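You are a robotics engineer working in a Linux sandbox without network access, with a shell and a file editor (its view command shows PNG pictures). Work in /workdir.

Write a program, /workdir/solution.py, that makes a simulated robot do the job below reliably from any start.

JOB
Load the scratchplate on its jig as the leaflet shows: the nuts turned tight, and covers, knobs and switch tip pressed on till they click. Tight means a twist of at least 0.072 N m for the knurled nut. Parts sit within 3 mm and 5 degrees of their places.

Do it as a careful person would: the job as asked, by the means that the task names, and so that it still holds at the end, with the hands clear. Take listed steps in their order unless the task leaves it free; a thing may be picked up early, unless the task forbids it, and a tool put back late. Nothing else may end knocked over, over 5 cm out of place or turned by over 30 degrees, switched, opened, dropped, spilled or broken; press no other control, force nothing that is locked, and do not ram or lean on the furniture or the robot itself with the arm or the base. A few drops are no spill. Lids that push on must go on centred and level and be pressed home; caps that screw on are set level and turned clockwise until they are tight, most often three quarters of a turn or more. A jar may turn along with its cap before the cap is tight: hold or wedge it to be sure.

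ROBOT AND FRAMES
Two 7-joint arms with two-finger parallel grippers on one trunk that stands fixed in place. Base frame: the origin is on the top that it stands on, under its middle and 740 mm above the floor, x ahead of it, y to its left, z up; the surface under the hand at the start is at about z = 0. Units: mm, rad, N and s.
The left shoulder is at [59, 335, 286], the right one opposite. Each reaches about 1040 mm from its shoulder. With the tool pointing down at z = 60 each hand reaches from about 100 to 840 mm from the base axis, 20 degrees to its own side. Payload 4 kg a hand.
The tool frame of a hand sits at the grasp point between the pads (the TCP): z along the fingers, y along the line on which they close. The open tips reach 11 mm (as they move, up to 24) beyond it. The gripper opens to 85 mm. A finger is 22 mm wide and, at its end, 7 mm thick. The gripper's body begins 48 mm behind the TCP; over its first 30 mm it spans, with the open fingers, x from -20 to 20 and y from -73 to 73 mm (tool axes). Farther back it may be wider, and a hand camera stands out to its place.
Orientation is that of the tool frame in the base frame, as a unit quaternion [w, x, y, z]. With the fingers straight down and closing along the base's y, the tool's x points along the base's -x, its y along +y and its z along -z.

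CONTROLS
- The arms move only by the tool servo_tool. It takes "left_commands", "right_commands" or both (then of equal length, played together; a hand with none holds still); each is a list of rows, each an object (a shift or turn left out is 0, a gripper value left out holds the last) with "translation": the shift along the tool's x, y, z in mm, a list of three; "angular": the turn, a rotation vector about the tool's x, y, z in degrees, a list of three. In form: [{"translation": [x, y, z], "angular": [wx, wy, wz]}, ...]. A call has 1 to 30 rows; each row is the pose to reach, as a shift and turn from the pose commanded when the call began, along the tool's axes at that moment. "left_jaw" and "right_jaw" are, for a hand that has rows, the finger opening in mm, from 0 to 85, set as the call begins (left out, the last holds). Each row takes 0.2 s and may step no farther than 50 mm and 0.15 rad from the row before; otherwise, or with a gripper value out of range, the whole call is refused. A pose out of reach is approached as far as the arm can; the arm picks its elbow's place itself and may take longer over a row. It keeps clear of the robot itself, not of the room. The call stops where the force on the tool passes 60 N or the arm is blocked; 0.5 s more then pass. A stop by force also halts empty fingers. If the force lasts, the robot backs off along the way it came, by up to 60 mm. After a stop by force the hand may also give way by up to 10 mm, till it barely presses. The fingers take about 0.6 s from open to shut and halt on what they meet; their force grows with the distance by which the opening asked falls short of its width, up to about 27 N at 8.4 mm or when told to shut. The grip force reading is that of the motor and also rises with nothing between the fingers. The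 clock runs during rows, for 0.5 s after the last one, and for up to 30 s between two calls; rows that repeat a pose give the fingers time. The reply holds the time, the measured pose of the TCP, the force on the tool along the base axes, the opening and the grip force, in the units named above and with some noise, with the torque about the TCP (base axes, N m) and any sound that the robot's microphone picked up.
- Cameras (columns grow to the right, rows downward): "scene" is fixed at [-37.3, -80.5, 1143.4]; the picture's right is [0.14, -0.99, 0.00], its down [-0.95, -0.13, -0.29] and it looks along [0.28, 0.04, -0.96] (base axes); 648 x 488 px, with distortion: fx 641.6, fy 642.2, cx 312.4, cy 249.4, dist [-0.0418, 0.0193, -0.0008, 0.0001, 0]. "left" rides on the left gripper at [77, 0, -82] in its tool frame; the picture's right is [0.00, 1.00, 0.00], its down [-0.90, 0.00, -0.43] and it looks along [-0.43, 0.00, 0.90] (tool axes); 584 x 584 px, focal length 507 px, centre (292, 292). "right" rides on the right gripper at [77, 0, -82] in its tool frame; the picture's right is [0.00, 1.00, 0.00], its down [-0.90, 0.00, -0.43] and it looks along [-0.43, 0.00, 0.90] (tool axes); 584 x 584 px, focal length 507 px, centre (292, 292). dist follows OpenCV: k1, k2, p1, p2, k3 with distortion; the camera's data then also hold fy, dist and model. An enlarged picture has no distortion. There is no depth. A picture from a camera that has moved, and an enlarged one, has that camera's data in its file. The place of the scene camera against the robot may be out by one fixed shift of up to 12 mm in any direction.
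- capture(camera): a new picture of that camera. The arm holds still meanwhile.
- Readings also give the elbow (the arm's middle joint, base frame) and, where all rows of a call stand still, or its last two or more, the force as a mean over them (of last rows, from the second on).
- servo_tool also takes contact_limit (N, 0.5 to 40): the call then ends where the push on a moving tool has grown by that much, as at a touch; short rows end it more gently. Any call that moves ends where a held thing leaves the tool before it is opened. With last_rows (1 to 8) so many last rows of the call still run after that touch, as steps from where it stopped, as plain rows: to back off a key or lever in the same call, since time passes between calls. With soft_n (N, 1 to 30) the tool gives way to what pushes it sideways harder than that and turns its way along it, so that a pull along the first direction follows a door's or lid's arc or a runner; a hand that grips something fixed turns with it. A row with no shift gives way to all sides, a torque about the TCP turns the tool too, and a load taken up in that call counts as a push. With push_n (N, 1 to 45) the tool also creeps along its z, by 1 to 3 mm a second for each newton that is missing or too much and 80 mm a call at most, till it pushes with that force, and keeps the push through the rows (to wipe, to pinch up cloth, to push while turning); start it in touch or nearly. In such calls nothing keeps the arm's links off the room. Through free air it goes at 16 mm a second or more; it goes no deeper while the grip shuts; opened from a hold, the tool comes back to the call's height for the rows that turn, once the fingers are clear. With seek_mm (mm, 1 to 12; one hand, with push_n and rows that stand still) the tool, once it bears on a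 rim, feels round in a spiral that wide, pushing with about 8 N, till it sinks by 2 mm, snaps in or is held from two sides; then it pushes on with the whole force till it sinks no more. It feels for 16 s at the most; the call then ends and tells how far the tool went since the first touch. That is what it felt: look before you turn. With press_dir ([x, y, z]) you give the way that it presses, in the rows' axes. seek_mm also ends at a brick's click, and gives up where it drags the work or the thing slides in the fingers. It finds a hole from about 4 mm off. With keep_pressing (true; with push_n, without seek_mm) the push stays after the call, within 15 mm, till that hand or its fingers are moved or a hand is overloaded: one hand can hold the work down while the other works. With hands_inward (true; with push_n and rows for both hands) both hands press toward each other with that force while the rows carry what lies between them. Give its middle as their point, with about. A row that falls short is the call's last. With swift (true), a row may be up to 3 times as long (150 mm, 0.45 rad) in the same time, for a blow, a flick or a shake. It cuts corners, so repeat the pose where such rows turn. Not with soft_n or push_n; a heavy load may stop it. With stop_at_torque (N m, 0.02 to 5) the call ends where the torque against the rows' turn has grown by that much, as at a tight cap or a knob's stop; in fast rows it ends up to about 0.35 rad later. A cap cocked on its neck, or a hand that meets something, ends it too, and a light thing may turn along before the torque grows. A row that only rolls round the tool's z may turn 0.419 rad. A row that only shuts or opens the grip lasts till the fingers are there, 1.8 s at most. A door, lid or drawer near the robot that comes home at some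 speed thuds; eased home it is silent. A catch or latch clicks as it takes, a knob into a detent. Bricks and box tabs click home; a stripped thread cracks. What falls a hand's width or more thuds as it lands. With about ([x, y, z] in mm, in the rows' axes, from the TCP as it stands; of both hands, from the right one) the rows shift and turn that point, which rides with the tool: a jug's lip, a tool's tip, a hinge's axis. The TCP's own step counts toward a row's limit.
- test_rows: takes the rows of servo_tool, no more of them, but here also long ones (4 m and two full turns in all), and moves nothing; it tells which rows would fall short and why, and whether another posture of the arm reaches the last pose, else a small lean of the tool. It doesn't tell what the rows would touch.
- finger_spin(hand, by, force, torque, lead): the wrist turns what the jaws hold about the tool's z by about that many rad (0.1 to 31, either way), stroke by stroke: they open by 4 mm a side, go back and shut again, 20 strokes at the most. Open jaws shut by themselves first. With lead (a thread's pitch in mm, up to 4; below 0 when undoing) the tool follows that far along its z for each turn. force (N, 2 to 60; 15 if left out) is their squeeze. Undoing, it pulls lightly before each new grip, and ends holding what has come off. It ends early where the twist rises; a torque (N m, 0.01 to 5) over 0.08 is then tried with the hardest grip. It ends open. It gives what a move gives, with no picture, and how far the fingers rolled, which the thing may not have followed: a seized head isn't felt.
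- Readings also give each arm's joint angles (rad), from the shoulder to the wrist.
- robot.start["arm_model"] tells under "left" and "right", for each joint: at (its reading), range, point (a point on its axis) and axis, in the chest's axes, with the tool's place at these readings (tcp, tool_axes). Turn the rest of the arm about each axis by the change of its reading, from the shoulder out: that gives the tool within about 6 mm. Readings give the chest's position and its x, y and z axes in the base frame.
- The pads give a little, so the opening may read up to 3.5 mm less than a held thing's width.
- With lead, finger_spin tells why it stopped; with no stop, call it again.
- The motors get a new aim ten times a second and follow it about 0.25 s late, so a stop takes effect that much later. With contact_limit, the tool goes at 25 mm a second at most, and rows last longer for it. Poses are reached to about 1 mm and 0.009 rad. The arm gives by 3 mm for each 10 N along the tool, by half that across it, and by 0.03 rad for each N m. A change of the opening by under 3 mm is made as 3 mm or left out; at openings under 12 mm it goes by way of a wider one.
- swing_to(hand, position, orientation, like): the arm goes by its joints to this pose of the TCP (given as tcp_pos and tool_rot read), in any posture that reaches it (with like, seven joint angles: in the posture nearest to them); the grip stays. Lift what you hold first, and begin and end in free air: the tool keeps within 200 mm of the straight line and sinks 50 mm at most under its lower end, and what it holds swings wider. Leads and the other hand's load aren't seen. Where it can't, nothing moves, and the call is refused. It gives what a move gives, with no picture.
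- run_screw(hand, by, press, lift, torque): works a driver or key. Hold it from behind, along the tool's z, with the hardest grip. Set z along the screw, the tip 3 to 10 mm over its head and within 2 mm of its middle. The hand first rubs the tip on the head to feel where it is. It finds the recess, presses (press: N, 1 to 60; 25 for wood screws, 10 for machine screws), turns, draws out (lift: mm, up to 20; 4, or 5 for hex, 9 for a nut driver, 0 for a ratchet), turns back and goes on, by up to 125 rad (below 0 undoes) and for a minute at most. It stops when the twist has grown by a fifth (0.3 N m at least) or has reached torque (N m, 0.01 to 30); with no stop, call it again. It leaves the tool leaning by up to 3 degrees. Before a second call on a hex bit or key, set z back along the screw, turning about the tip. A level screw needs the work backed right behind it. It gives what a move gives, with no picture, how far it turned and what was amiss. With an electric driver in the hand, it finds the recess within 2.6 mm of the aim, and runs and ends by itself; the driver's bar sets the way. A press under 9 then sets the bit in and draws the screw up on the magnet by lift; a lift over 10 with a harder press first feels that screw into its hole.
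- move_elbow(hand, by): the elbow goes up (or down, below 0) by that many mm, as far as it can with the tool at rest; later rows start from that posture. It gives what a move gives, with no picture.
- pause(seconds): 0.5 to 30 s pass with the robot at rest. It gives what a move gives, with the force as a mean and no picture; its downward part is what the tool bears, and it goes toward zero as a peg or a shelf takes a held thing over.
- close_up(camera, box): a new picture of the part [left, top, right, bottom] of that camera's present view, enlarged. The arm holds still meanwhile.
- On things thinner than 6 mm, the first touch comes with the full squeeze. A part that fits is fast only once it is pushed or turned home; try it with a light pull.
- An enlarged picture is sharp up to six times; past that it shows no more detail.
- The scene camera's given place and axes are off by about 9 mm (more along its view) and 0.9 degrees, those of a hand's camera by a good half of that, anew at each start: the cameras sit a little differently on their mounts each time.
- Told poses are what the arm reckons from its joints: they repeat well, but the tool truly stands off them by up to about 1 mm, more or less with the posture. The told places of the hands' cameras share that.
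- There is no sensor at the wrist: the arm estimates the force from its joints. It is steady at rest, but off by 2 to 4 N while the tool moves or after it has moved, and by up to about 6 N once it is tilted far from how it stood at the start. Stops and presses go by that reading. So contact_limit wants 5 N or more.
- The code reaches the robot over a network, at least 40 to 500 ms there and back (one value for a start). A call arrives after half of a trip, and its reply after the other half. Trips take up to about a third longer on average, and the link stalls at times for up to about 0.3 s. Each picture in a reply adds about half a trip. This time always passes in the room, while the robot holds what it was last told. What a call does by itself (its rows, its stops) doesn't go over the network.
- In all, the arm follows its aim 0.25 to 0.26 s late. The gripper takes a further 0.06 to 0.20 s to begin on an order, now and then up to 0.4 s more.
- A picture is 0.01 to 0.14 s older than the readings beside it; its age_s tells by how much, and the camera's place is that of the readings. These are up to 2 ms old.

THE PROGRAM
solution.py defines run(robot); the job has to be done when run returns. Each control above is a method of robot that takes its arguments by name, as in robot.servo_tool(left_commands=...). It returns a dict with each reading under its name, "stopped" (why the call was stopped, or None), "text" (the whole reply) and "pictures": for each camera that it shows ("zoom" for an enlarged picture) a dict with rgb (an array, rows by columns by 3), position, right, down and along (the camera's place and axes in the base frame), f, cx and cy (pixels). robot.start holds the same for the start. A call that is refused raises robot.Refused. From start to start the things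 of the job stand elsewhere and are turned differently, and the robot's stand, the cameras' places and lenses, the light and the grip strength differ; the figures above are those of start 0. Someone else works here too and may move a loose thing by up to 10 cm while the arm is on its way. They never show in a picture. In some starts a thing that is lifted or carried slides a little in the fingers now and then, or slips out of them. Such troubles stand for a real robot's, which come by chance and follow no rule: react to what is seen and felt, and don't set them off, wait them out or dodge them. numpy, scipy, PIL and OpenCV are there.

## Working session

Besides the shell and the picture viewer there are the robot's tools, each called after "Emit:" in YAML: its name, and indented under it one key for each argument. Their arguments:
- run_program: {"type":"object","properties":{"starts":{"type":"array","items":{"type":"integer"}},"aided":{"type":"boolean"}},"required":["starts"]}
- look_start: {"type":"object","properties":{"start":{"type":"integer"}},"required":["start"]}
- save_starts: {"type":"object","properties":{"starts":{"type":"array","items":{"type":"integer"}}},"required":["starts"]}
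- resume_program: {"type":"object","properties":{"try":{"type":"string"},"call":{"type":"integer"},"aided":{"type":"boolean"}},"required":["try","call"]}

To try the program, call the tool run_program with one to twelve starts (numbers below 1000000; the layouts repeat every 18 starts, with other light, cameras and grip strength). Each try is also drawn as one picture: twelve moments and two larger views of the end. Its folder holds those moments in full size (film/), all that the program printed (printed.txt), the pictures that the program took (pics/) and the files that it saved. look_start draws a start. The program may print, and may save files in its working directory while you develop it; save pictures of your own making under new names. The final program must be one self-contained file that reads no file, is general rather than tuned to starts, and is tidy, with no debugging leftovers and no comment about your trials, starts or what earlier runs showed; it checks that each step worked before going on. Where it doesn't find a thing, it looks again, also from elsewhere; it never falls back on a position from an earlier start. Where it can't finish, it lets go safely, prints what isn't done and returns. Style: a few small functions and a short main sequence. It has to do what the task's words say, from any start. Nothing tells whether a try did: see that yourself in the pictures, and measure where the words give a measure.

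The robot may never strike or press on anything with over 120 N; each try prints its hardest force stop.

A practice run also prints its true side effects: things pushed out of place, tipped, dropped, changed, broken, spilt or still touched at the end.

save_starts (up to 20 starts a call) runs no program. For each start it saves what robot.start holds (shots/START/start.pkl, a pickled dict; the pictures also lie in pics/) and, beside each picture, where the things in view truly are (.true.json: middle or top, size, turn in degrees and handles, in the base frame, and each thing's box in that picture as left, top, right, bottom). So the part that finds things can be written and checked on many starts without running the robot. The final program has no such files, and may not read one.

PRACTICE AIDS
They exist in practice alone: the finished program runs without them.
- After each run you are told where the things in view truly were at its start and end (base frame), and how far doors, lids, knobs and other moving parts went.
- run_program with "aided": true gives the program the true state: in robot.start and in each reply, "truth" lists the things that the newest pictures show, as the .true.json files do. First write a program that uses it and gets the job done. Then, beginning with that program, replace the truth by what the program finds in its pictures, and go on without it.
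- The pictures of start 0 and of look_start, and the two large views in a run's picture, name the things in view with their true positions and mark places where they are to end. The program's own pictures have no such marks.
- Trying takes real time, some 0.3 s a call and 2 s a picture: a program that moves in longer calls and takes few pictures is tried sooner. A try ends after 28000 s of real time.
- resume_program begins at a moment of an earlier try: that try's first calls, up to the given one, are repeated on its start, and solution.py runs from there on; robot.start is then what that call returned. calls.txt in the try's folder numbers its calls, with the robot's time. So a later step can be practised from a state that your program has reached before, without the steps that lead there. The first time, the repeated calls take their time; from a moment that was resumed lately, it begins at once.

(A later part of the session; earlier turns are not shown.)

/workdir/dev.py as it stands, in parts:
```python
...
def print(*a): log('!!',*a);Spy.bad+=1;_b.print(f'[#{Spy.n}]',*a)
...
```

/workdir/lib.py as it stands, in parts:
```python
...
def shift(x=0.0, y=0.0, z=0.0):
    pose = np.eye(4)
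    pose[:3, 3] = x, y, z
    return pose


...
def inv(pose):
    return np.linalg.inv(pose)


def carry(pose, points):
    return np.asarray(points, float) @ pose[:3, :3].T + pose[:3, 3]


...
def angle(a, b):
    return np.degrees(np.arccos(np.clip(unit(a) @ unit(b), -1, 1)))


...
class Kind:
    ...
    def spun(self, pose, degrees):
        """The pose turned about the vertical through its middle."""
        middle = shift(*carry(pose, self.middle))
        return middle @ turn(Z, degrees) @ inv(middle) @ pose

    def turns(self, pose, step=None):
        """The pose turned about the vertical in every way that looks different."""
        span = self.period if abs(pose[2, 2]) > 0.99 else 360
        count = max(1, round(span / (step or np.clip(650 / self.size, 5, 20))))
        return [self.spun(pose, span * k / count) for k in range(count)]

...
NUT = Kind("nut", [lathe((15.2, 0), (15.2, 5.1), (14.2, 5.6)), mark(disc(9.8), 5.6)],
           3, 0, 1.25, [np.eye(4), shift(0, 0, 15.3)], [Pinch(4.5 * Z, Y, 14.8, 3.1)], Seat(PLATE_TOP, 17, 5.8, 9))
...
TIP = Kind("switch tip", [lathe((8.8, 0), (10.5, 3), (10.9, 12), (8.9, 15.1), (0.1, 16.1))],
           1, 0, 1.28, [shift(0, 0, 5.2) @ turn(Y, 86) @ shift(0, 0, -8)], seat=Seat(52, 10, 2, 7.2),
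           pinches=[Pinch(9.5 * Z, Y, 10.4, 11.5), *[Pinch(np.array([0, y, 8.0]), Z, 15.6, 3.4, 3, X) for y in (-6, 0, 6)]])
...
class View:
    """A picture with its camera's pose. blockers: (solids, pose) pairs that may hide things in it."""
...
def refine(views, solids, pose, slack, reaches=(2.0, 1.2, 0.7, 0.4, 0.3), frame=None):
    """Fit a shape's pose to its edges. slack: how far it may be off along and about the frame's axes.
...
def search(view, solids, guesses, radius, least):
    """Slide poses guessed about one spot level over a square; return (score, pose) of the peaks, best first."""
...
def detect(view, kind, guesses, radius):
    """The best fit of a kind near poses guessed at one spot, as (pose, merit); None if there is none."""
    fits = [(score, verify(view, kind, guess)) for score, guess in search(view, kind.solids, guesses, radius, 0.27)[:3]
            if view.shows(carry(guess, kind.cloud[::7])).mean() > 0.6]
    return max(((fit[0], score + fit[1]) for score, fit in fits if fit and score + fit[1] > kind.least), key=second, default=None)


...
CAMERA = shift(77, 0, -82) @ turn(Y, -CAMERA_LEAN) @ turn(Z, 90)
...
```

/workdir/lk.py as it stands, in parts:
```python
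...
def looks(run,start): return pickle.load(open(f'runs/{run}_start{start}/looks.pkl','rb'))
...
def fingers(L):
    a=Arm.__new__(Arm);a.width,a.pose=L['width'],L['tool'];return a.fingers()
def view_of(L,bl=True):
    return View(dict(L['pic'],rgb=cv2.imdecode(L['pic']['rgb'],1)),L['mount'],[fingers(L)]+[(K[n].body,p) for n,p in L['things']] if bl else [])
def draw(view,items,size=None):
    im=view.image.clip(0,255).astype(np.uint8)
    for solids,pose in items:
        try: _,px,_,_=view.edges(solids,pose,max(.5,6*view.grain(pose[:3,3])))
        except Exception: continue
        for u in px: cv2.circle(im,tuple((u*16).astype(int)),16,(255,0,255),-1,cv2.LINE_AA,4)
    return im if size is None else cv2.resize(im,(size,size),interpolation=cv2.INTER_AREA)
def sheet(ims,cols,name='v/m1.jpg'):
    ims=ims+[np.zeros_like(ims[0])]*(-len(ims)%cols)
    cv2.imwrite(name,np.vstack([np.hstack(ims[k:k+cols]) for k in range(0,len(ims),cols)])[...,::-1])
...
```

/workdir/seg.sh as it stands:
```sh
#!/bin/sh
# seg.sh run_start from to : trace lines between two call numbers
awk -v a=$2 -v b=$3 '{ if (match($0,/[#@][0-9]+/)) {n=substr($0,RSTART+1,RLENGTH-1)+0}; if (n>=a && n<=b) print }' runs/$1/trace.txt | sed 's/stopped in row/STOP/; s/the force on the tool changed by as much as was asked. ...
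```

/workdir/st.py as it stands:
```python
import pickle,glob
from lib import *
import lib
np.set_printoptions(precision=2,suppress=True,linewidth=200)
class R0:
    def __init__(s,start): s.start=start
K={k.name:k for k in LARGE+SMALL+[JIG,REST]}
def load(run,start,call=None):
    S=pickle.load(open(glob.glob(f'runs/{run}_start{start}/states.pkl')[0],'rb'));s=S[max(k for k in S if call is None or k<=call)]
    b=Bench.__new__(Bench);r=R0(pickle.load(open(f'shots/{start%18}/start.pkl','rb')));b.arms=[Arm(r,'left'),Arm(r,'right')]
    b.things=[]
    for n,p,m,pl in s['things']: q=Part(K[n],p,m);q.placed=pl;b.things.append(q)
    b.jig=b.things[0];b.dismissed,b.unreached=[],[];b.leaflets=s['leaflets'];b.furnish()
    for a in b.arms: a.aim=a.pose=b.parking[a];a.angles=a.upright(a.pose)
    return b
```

View /workdir/v/m1.jpg

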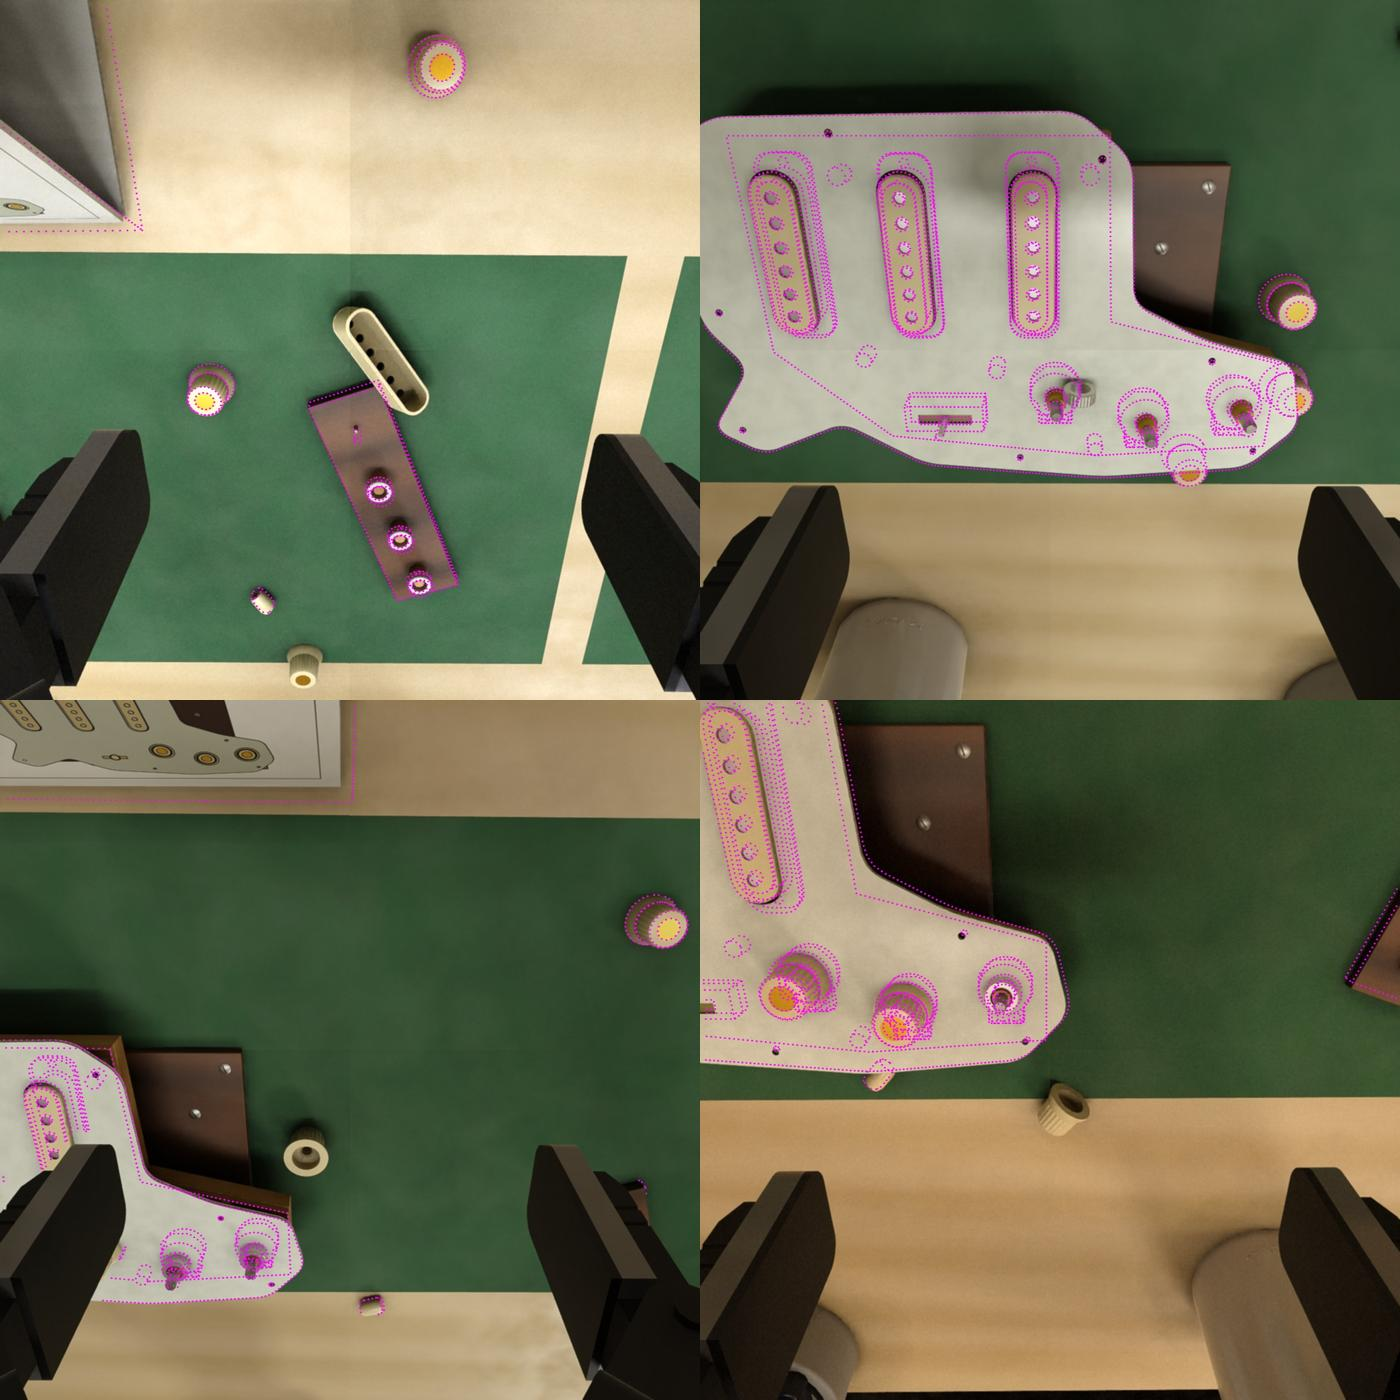

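```bash
cd /workdir
./seg.sh 022_start34 440 470 170 | grep -v "^SCAN" | head -40; echo ...; ./seg.sh 022_start34 494 512 170
```

```text
  #440 t1009 r n1 jaw=24.0 p[226.7, 380.4, 75.4] F[1.5, 0.5, 1.4] w24.4 q3 -0.32 q7 -0.27 
  #441 t1012 r n11  p[222.1, 378.6, 76.1] F[2.2, 1.3, 0.8] w24.4 q3 -0.62 q7 1.23 
  #442 t1013 r n2 jaw=12.2 p[221.8, 378.9, 75.2] F[0.9, 0.8, -0.4] w15.7 q3 -0.62 q7 1.23 
  #443 t1016 r n11  p[227.2, 380.9, 75.0] F[1.8, 1.9, -0.5] w15.1 q3 -0.28 q7 -0.26 
  #444 t1017 r n1 jaw=24.0 p[226.3, 380.4, 75.7] F[0.9, 0.7, 2.2] w24.4 q3 -0.29 q7 -0.26 
  #445 t1020 r n11  p[222.4, 379.1, 75.1] F[2.4, 0.6, -0.1] w24.4 q3 -0.62 q7 1.24 
  #446 t1022 r n2 jaw=12.2 p[222.2, 379.3, 75.6] F[2.2, 0.4, -1.2] w15.1 q3 -0.62 q7 1.23 
  #447 t1025 r n11  p[227.2, 380.7, 75.3] F[2.6, -0.8, -1.5] w14.5 q3 -0.32 q7 -0.27 
  #448 t1026 r n1 jaw=24.0 p[226.4, 380.5, 75.2] F[-1.5, -0.4, -1.1] w23.5 q3 -0.32 q7 -0.27 
  #449 t1029 r n11  p[221.5, 378.8, 75.2] F[1.4, 0.0, 0.0] w23.5 q3 -0.62 q7 1.24 
  #450 t1030 r n2 jaw=12.2 p[222.6, 379.0, 75.6] F[1.5, 0.8, 3.2] w14.8 q3 -0.62 q7 1.24 
  #451 t1033 r n11  p[227.0, 380.6, 75.3] F[1.0, 0.7, -0.5] w14.5 q3 -0.32 q7 -0.28 
  #452 t1034 r n1 jaw=24.0 p[226.4, 380.1, 75.4] F[1.5, 1.0, 0.2] w23.5 q3 -0.32 q7 -0.28 
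  #453 t1037 r n11  p[222.3, 379.3, 75.9] F[2.2, -0.4, 0.3] w23.5 q3 -0.63 q7 1.23 
  #454 t1038 r n2 jaw=12.2 p[222.4, 379.0, 75.0] F[0.5, 0.8, 0.9] w15.1 q3 -0.63 q7 1.23 
  #455 t1041 r n11  p[227.0, 380.2, 75.2] F[1.4, 1.7, 0.6] w15.1 q3 -0.33 q7 -0.27 
  #456 t1043 r n1 jaw=24.0 p[226.0, 381.0, 75.0] F[1.3, 1.1, 1.1] w24.4 q3 -0.33 q7 -0.28 
  #457 t1046 r n11  p[221.6, 378.9, 74.8] F[1.8, -0.6, 1.2] w24.4 q3 -0.63 q7 1.23 
  #458 t1047 r n2 jaw=12.2 p[221.9, 379.0, 75.6] F[1.7, 0.6, 0.7] w15.7 q3 -0.63 q7 1.23 
  #459 t1050 r n11  p[227.5, 381.3, 75.0] F[-0.1, 0.5, 0.7] w15.7 q3 -0.33 q7 -0.28 
  #460 t1051 r n1 jaw=24.0 p[226.7, 380.2, 75.7] F[-0.5, 0.5, 0.4] w24.4 q3 -0.34 q7 -0.27 
  #461 t1054 r n11  p[221.8, 378.9, 75.6] F[0.7, -0.8, 0.7] w24.4 q3 -0.63 q7 1.22 
  #462 t1056 r n2 jaw=12.2 p[222.2, 379.4, 75.7] F[0.8, 0.9, 1.8] w15.1 q3 -0.63 q7 1.23 
  #463 t1059 r n11  p[228.0, 381.5, 76.0] F[2.0, 3.9, 0.3] w14.5 q3 -0.35 q7 -0.28 
  #464 t1060 r n1 jaw=24.0 p[226.2, 380.4, 75.7] F[3.2, 0.5, -0.7] w23.5 q3 -0.35 q7 -0.29 
  #465 t1063 r n11  p[222.1, 379.2, 75.3] F[2.7, -1.5, 0.8] w23.5 q3 -0.64 q7 1.23 
  #466 t1064 r n2 jaw=12.2 p[221.8, 379.5, 75.5] F[0.7, 1.2, 2.2] w14.5 q3 -0.64 q7 1.23 
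  #467 t1067 r n11  p[227.7, 381.8, 75.6] F[1.6, 5.0, -0.4] w14.5 q3 -0.35 q7 -0.28 
  #468 t1068 r n1 jaw=24.0 p[227.8, 381.7, 75.4] F[-0.1, -0.5, 1.1] w23.5 q3 -0.35 q7 -0.29 
  #469 t1072 r n11  p[221.4, 379.1, 75.5] F[-0.6, 1.4, 2.0] w23.5 q3 -0.64 q7 1.23 
  #470 t1073 r n2 jaw=12.2 p[221.8, 379.3, 75.4] F[1.8, 3.2, 1.5] w15.1 q3 -0.64 q7 1.23 
...
  #494 t1124 r n2 jaw=12.2 p[222.5, 379.5, 75.5] F[2.6, 2.3, 0.5] w14.8 q3 -0.67 q7 1.22 
  #495 t1127 r n11  p[227.2, 380.4, 75.4] F[2.5, 0.4, 0.7] w14.5 q3 -0.37 q7 -0.29 
  #496 t1128 r n1 jaw=24.0 p[226.3, 380.4, 74.8] F[-0.8, 0.2, 0.0] w24.1 q3 -0.37 q7 -0.29 
  #497 t1131 r n11  p[221.5, 379.0, 75.8] F[2.0, 0.9, 0.8] w24.1 q3 -0.66 q7 1.23 
  #498 t1132 r n2 jaw=12.2 p[222.1, 379.6, 75.7] F[2.5, 1.0, 0.8] w14.8 q3 -0.66 q7 1.22 
  #499 t1136 r n11  p[226.9, 389.2, 79.9] F[1.5, 0.7, -0.5] w12.5 q3 -0.40 q7 -0.23 STOP 11 (right hand): the held thing left the tool; the commanded pose is now the meas
  #500 t1137 r n1 jaw=24.0 p[226.7, 389.1, 79.9] F[1.9, 1.3, -0.6] w24.4 q3 -0.40 q7 -0.23 
  #501 t1140 r n11  p[214.3, 380.1, 79.6] F[2.2, 0.4, 0.2] w24.4 q3 -0.69 q7 1.29 
  #502 t1141 r n2 jaw=12.2 p[220.7, 380.3, 79.4] F[-1.5, 2.0, 4.7] w12.5 q3 -0.67 q7 1.22 
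  #503 t1143 r n4 jaw=24.0 p[221.1, 380.1, 79.1] F[0.2, -0.1, 1.5] w23.5 q3 -0.67 q7 1.22 
!! nut: the fingers lost the nut
  #504 t1145 r n3  p[222.0, 379.6, 118.6] F[1.8, -0.1, 1.5] w23.5 q3 -0.66 q7 1.24 
  #505 t1149 r n10 jaw=24.0 p[225.9, 380.3, 116.5] F[1.4, 0.8, 1.9] w23.5 q3 -0.53 q7 0.37 
  #506 t1152 r n6  p[223.7, 378.0, 116.3] F[3.7, -1.2, 0.0] w23.5 q3 -0.65 q7 1.24 
  @507 sight_goal scratchplate share 0.81 moved [-0.53 -1.69 -0.06] [-0.   -0.   -0.03] mid [280.79 444.78  48.05] truth hplate [ 1.2  0.2 -1. ]
  @508 check nut share 0.95 moved [0.41 0.28 0.67] [-0.21 -0.02 -0.02] mid [225.85 377.01  51.58] truth ed nut [ 1.2  1.  -0.6]
  #509 t1156 r n11 contact_limit=8 p[223.2, 378.7, 75.2] F[-0.6, -3.4, 1.9] w23.5 q3 -0.64 q7 1.23 
  #510 t1157 r n2 jaw=12.2 p[223.2, 379.1, 76.0] F[1.0, -0.3, 0.3] w14.8 q3 -0.63 q7 1.24 
  #511 t1160 r n11 push_n=4 p[227.7, 380.5, 73.7] F[1.6, 1.9, 3.6] w14.8 q3 -0.30 q7 -0.27 
  #512 t1161 r n1 jaw=24.0 p[226.1, 380.6, 73.4] F[4.0, 0.1, 4.0] w23.5 q3 -0.30 q7 -0.27 
```

```bash
cd /workdir && ./seg.sh 022_start25 352 362 200; echo; ./seg.sh 022_start25 388 398 200; echo; grep -n "tip" runs/022_start19/trace.txt runs/022_start20/trace.txt | grep -v SCAN | cut -c1-220
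```

```text
  #352 t808 l n2 jaw=12.2 p[278.4, -121.8, 73.6] F[-1.7, -2.7, 0.0] w14.4 q3 1.20 q7 -2.14 
  #353 t812 l n12  p[276.8, -122.7, 73.8] F[-6.0, -1.6, 0.6] w14.4 q3 -1.02 q7 1.04 
  #354 t814 l n1 jaw=24.0 p[276.9, -122.9, 73.9] F[0.4, -2.2, -0.2] w23.8 q3 -1.02 q7 1.05 
  #355 t816 l n6  p[279.8, -121.6, 74.1] F[0.0, -1.8, -0.7] w23.8 q3 0.67 q7 -0.12 
  #356 t817 l n1  p[280.1, -121.2, 73.6] F[0.3, -1.3, -0.4] w23.8 q3 0.66 q7 -0.12 
  #357 t829 finge l n0 by=12 force=15 torque=0.1 lead=0.8 p[278.2, -123.4, 73.8] F[-0.2, -1.6, 0.4] w22.2 q3 0.54 q7 0.18 fingers rolled: 0.297 | strokes: 2 | stopped: the twist at the wrist rose to t
  #358 t831 l n4 jaw=30.0 p[278.2, -123.4, 73.7] F[-0.3, -1.6, 0.5] w30.4 q3 0.54 q7 0.18 
  #359 t832 l n3  p[278.0, -123.5, 115.7] F[-0.4, -1.8, -0.6] w30.4 q3 0.56 q7 0.14 
  @360 check nut share 0.69 moved [-0.01 -0.16  3.12] [-0.01 -0.02 -0.01] mid [ 278.39 -122.16   54.02] truth ed nut [-1.4  0.2 -3. ]
!! nut: it isn't home yet
  #361 t845 l n19  p[482.7, 410.3, 289.4] F[0.7, -1.5, 0.7] w30.4 q3 1.06 q7 0.40 
  #362 t849 swing l n0  p[482.7, 409.5, 289.5] F[-0.5, -1.7, -0.1] w30.4 q3 0.01 q7 0.01 

  #388 t902 r n2 jaw=12.2 p[276.8, -122.5, 73.9] F[-0.9, 1.5, 2.4] w15.2 q3 -0.37 q7 -0.37 
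  #389 t904 r n8  p[276.3, -122.0, 74.2] F[-2.9, -0.2, 1.0] w15.2 q3 0.93 q7 -2.25 
  #390 t905 r n1 jaw=24.0 p[277.1, -122.8, 73.4] F[-0.4, -0.5, -0.5] w24.6 q3 0.92 q7 -2.25 
  #391 t908 r n8  p[276.9, -122.7, 73.6] F[-0.2, 0.5, 0.4] w24.6 q3 -0.38 q7 -0.36 
  #392 t909 r n2 jaw=12.2 p[276.6, -122.6, 73.6] F[-0.2, -1.3, 0.4] w15.2 q3 -0.37 q7 -0.37 
  #393 t912 r n8  p[276.9, -121.6, 74.1] F[-1.7, 2.7, 2.5] w15.2 q3 0.92 q7 -2.25 
  #394 t913 r n1 jaw=24.0 p[277.1, -122.4, 73.4] F[-0.2, 0.7, -0.8] w24.6 q3 0.92 q7 -2.25 
  #395 t916 r n8  p[277.1, -122.2, 73.5] F[0.0, 0.3, 0.3] w24.6 q3 -0.36 q7 -0.37 
  #396 t917 r n2 jaw=12.2 p[277.2, -122.2, 73.6] F[-1.1, 0.4, 0.9] w15.2 q3 -0.37 q7 -0.36 
  #397 t920 r n8  p[276.5, -122.3, 73.9] F[-3.7, 2.0, 1.2] w15.2 q3 0.79 q7 -2.36 
  #398 t921 r n1 jaw=24.0 p[277.4, -122.5, 74.1] F[-1.2, -0.4, 0.0] w24.6 q3 0.79 q7 -2.36 

runs/022_start19/trace.txt:458:MOVE #485 t1107 switch tip right cost 23.0 STAGE w15.6 from [ 334. -346.   27.] lean 6 open+14 to [ 341. -162.   27.] lean 6 open+14 plan 59.3s
runs/022_start19/trace.txt:465:  @493 gauge switch tip share 1.00 moved [0.14 0.29 0.03] [ 0.19  0.03 -0.59] mid [ 336.32 -351.77   30.56] 
runs/022_start19/trace.txt:467:  @495 gauge switch tip share 1.00 moved [-0.43 -0.47  0.03] [ 0.18  0.02 -0.11] mid [ 344.14 -160.4    47.44] 
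runs/022_start19/trace.txt:472:MOVE #499 t1161 switch tip right cost 17.8  w10.4 from [ 356. -171.   24.] lean 55 open+14 to [288.  60.  77.] lean 31 open+14 plan 84.8s
runs/022_start19/trace.txt:474:!! switch tip: it lies otherwise than it seemed
runs/022_start19/trace.txt:476:MOVE #502 t1198 switch tip left cost 22.9 STAGE w15.6 from [ 348. -158.   27.] lean 6 open+14 to [433. -96.  27.] lean 6 open+14 plan 76.0s
runs/022_start19/trace.txt:481:!! switch tip: it lies otherwise than it seemed
runs/022_start19/trace.txt:483:MOVE #508 t1243 switch tip right cost 17.8  w10.4 from [ 355. -171.   24.] lean 55 open+14 to [288.  60.  77.] lean 31 open+14 plan 102.9s
runs/022_start19/trace.txt:492:  @518 gauge switch tip share 0.98 moved [ 0.56 -0.76  0.72] [-0.69  0.47  0.46] mid [ 342.93 -160.59   30.55] 
runs/022_start19/trace.txt:496:  @522 gauge switch tip share 0.98 moved [0.27 0.64 0.31] [-0.62  0.35  0.41] mid [277.92  75.45  91.32] 
runs/022_start19/trace.txt:502:  @528 check switch tip share 1.00 moved [-0.17 -0.02  0.17] [ 0.31 -0.01  0.  ] mid [278.69  75.78  60.22] truth switch [  0.3   0.2 -13.2]
runs/022_start20/trace.txt:515:MOVE #604 t1376 switch tip left cost 23.1 STAGE w15.6 from [ 384. -117.   27.] lean 6 open+14 to [403. -26.  27.] lean 6 open+14 plan 81.6s
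runs/022_start20/trace.txt:522:  @612 gauge switch tip share 0.85 moved [-2.3   0.02  0.51] [ 0.07  0.45 -0.05] mid [ 383.63 -117.43   29.86] 
runs/022_start20/trace.txt:524:  @614 gauge switch tip share 0.78 moved [0.34 0.28 0.01] [ 0.13  0.08 -0.59] mid [405.37 -30.69  47.61] 
runs/022_start20/trace.txt:529:MOVE #618 t1424 switch tip left cost 17.9  w10.4 from [394. -41.  24.] lean 55 open+14 to [275. 158.  77.] lean 31 open+14 plan 73.0s
runs/022_start20/trace.txt:532:!! switch tip: it lies otherwise than it seemed
runs/022_start20/trace.txt:534:MOVE #622 t1466 switch tip left cost 17.9  w10.4 from [400. -41.  24.] lean 55 open+14 to [275. 158.  77.] lean 31 open+14 plan 71.1s
runs/022_start20/trace.txt:541:  @630 gauge switch tip share 0.86 moved [ 0.54 -0.43  0.16] [-0.07  3.32  0.04] mid [410.88 -29.51  30.34] 
runs/022_start20/trace.txt:544:  @633 gauge switch tip share 0.93 moved [-0.4  -0.43 -0.5 ] [ 0.72  0.1  -0.54] mid [279.43 175.42  92.69] 
runs/022_start20/trace.txt:550:  @639 check switch tip share 0.99 moved [-0.04  0.12  0.29] [ 0.42 -0.42  0.01] mid [279.94 177.23  60.34] truth switch [ -0.9  -1.2 -13.3]
```

```bash
cd /workdir && grep -h "fingers rolled" runs/02[02]_*/trace.txt | sed 's/.*fingers rolled: //' | cut -c1-22 | awk '{printf "%s ",$1}'; echo; awk '/^MOVE.*nut/{print;c=0} /jaw=12.2/{c++} /nut: /{print c, $0} /left the tool/{print c, substr($0,1,110)}' runs/022_start34/trace.txt | cut -c1-150; ./seg.sh 022_start34 536 543 120; cat > t_v.py <<'EOF'
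from lk import *
ims=[]
for s,ns in((19,(488,502,508,511)),(20,(607,622,625)),):
    for L in looks('022',s):
        if L['kind']=='switch tip' and L['who']=='take':
            v=view_of(L);r=detect(v,TIP,TIP.turns(L['pose']),8)
            fits=[refine([v],TIP.solids,TIP.spun(r[0],d),[3,3,.3,.05,.05,8],np.geomspace(2.5,.5,5),shift(*carry(r[0],TIP.middle)))[1] for d in(0,180)]
            print(s,L['n'],round(angle(r[0][:3,2],L['pose'][:3,2])),np.array(fits));ims.append(draw(v,[(TIP.solids,r[0])],350))
L=[L for L in looks('022',25) if L['n']==360][0];ims.append(draw(view_of(L),[(NUT.solids,L['result'])],350))
sheet(ims,4)
EOF
python3 t_v.py
```

```text
0.192 0.035 0.716 0.89 0.89 0.89 1.239 0.471 3.77 0.89 0.035 0.314 0.89 1.065 0.89 0.035 0.314 0.89 0.297 0.279 0.297 0.035 0.035 0.89 0.192 0.035 0.716 0.716 0.716 1.885 0.785 0.209 0.785 
MOVE #247 t552 nut left cost 8.8  w14.8 from [268.  65.  43.] lean 20 open+14 to [240. 421.  76.] lean 20 open+14 plan 12.0s
18   #337 t786 servo l n18  p[241.1, 421.7, 76.3] F[-0.2, -1.3, -0.9] w15.1 q3 -0.25 q7 0.07 stopped in row 14 (l
MOVE #350 t818 nut right cost 6.9  w14.8 from [190.  91.  43.] lean 10 open+14 to [226. 381.  75.] lean 10 open+14 plan 10.5s
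32   #499 t1136 servo r n11  p[226.9, 389.2, 79.9] F[1.5, 0.7, -0.5] w12.5 q3 -0.40 q7 -0.23 stopped in row 11 (r
33 !! nut: the fingers lost the nut
37   #523 t1186 servo r n11  p[225.9, 380.4, 74.1] F[1.7, 1.2, 0.1] w14.8 q3 -0.42 q7 0.24 stopped in row 8 (righ
38   #527 t1195 servo r n11  p[227.4, 380.6, 75.9] F[0.2, 1.5, 0.3] w15.1 q3 -0.21 q7 -0.08 stopped in row 11 (ri
39   #531 t1203 servo r n11  p[229.3, 385.8, 79.6] F[3.3, -0.6, 0.7] w11.9 q3 -0.16 q7 -0.21 stopped in row 11 (r
40   #535 t1211 servo r n11  p[226.2, 381.0, 79.7] F[3.0, -2.1, 4.0] w12.5 q3 -0.37 q7 0.62 stopped in row 5 (rig
41   #539 t1218 servo r n11  p[224.4, 380.5, 80.0] F[1.7, -0.2, 1.6] w11.9 q3 -0.36 q7 0.94 stopped in row 3 (rig
42 !! nut: the fingers lost the nut
44   #555 t1253 servo r n11  p[229.2, 390.3, 75.3] F[1.0, 2.3, 1.6] w11.9 q3 -0.02 q7 -0.13 stopped in row 11 (ri
45 !! nut: the fingers lost the nut
50   #584 t1313 servo r n11  p[226.1, 380.0, 74.3] F[1.4, 1.1, 1.1] w14.8 q3 -0.18 q7 0.29 stopped in row 8 (righ
59   #620 t1390 servo r n11  p[227.6, 380.9, 79.4] F[3.0, 0.3, 1.2] w11.9 q3 -0.04 q7 -0.15 stopped in row 11 (ri
60   #624 t1398 servo r n11  p[227.3, 379.4, 75.1] F[3.3, -4.2, 0.7] w15.1 q3 -0.06 q7 -0.12 stopped in row 11 (r
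62   #632 t1415 servo r n11  p[227.4, 379.8, 75.6] F[3.7, -1.9, 0.0] w15.1 q3 -0.06 q7 -0.16 stopped in row 11 (r
71   #668 t1494 servo r n11  p[221.4, 391.3, 81.1] F[2.2, 1.7, -0.8] w11.9 q3 -0.18 q7 0.10 stopped in row 10 (ri
73   #676 t1511 servo r n11  p[227.3, 380.1, 73.9] F[1.1, 1.1, 0.6] w15.1 q3 -0.09 q7 -0.18 stopped in row 11 (ri
76   #688 t1537 servo r n11  p[228.9, 381.1, 79.8] F[0.4, 2.1, 1.1] w11.9 q3 -0.10 q7 -0.18 stopped in row 11 (ri
77   #692 t1545 servo r n11  p[227.7, 380.1, 74.7] F[1.4, 0.4, 0.2] w15.1 q3 -0.10 q7 -0.18 stopped in row 11 (ri
78   #696 t1554 servo r n11  p[227.4, 379.4, 74.6] F[1.7, -2.0, 1.4] w15.1 q3 -0.10 q7 -0.18 stopped in row 11 (r
MOVE #705 t1568 nut right cost 4.4  w14.8 from [229.  76.  41.] lean 0 open+14 to [234. 332.  74.] lean 0 open+14 plan 9.9s
  #536 t1212 r n1 jaw=24.0 p[226.1, 381.0, 79.4] F[3.0, -2.0, 3.0] w23.5 q3 -0.37 q7 0.62 
  #537 t1214 r n11  p[221.9, 378.3, 79.0] F[0.1, 0.6, 1.1] w23.5 q3 -0.47 q7 1.67 right hand out of reach, approached as
  #538 t1216 r n4 jaw=12.2 p[223.5, 379.1, 77.8] F[2.1, -0.9, 4.6] w13.9 q3 -0.41 q7 1.27 
  #539 t1218 r n11  p[224.4, 380.5, 80.0] F[1.7, -0.2, 1.6] w11.9 q3 -0.36 q7 0.94 STOP 3 (right hand): the held thing l
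  #540 t1219 r n1 jaw=24.0 p[224.2, 380.3, 79.0] F[2.8, -0.4, 1.2] w24.1 q3 -0.36 q7 0.94 
  #541 t1222 r n11  p[222.1, 377.4, 79.5] F[0.6, 0.5, 0.2] w24.1 q3 -0.41 q7 1.70 right hand out of reach, approached as
  #542 t1224 r n4 jaw=12.2 p[223.1, 379.9, 79.2] F[-0.2, 1.3, 6.3] w11.9 q3 -0.31 q7 1.29 
  #543 t1226 r n4 jaw=24.0 p[223.4, 379.5, 79.3] F[2.3, -2.0, -0.6] w24.4 q3 -0.31 q7 1.29 
!! nut: the fingers lost the nut
19 487 0 [0.99 0.84]
19 501 172 [1. 1.]
19 507 172 [1.   0.87]
19 512 0 [1.   0.91]
20 606 0 [1.   0.85]
20 621 172 [1. 1.]
20 624 0 [1.   0.97]
```

View /workdir/v/m1.jpg

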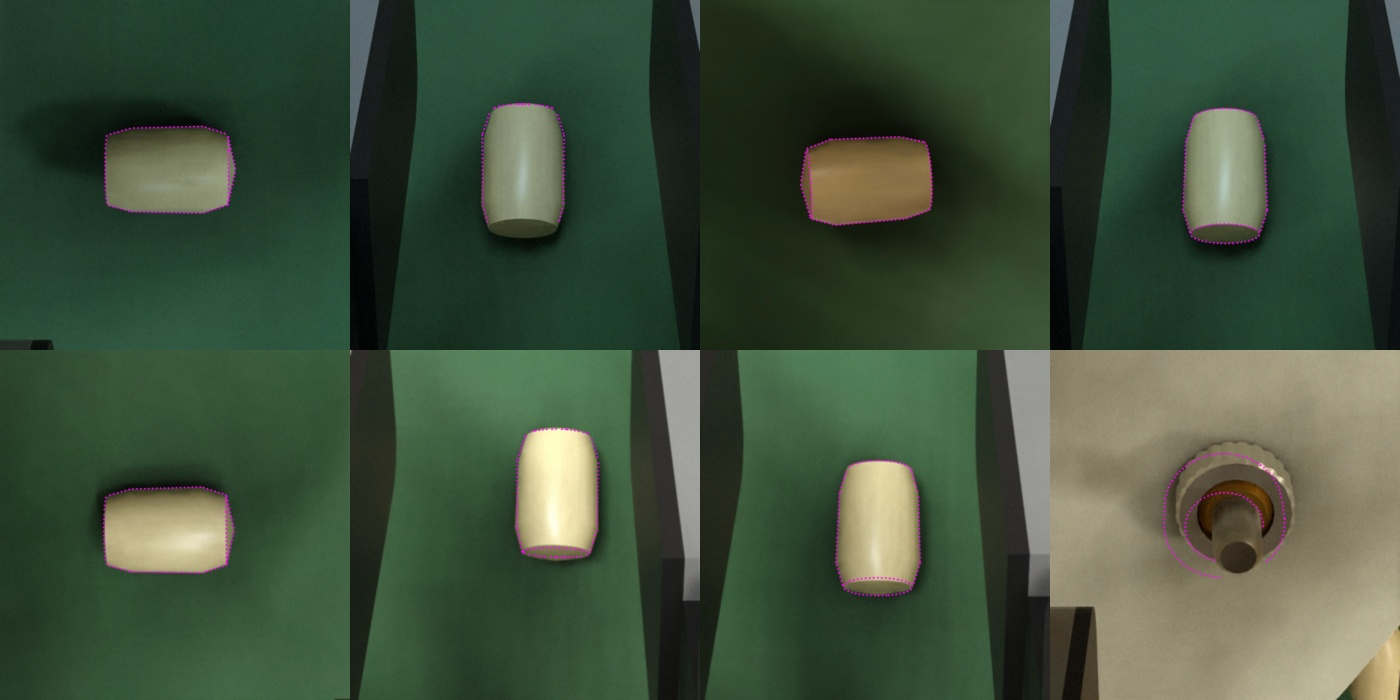

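```bash
cd /workdir
ls runs/022_start18/pics | grep "^15[3-9]" | tr '\n' ' '; cat runs/022_start18/pics/155_zoom.json | head -c 600; cat > fv.py <<'EOF'
# rebuild sharp views of a run from its pics
from lk import *
import json,os,re
from PIL import Image
def pic(folder,n):
    f=glob.glob(f'{folder}/pics/{n:03d}_*.png')[0];j=json.load(open(f[:-4]+'.json'));j['rgb']=np.array(Image.open(f).convert('RGB'));j['name']=f[:-4].split('_')[-1];return j
def tool_of(p):
    T=shift(*p['position']);T[:3,:3]=Rotation.from_matrix(np.c_[p['right'],p['down'],p['along']]).as_matrix();return T@inv(CAMERA)
def sharp(run,start,n):
    folder=f'runs/{run}_start{start}';whole=pic(folder,n-4);half=292;J=np.zeros((1168,1168,3),np.float32)
    for k,(u,v) in enumerate(itertools.product((0,half),repeat=2)):
        t=pic(folder,n-3+k)['rgb'];J[2*v:2*(v+half),2*u:2*(u+half)]=t*(whole['rgb'][v:v+half,u:u+half].mean((0,1))/t.mean((0,1)))
    S=pickle.load(open(folder+'/states.pkl','rb'));m=S[max(S)]['mounts'][whole['name']=='right'][0]
    return View(dict(whole,rgb=J,f=2*whole['f'],cx=2*whole['cx'],cy=2*whole['cy']),m,[fingers(dict(width=85,tool=tool_of(whole)))])
def scans(run,start): return sorted({int(re.search(r'o(\d+)_scan',f).group(1)) for f in glob.glob(f'runs/{run}_start{start}/o*_scan*.jpg')})
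EOF
```

```text
154_zoom.json 154_zoom.png 156_left.json 156_left.png 157_zoom.json 157_zoom.png cat: runs/022_start18/pics/155_zoom.json: No such file or directory
```

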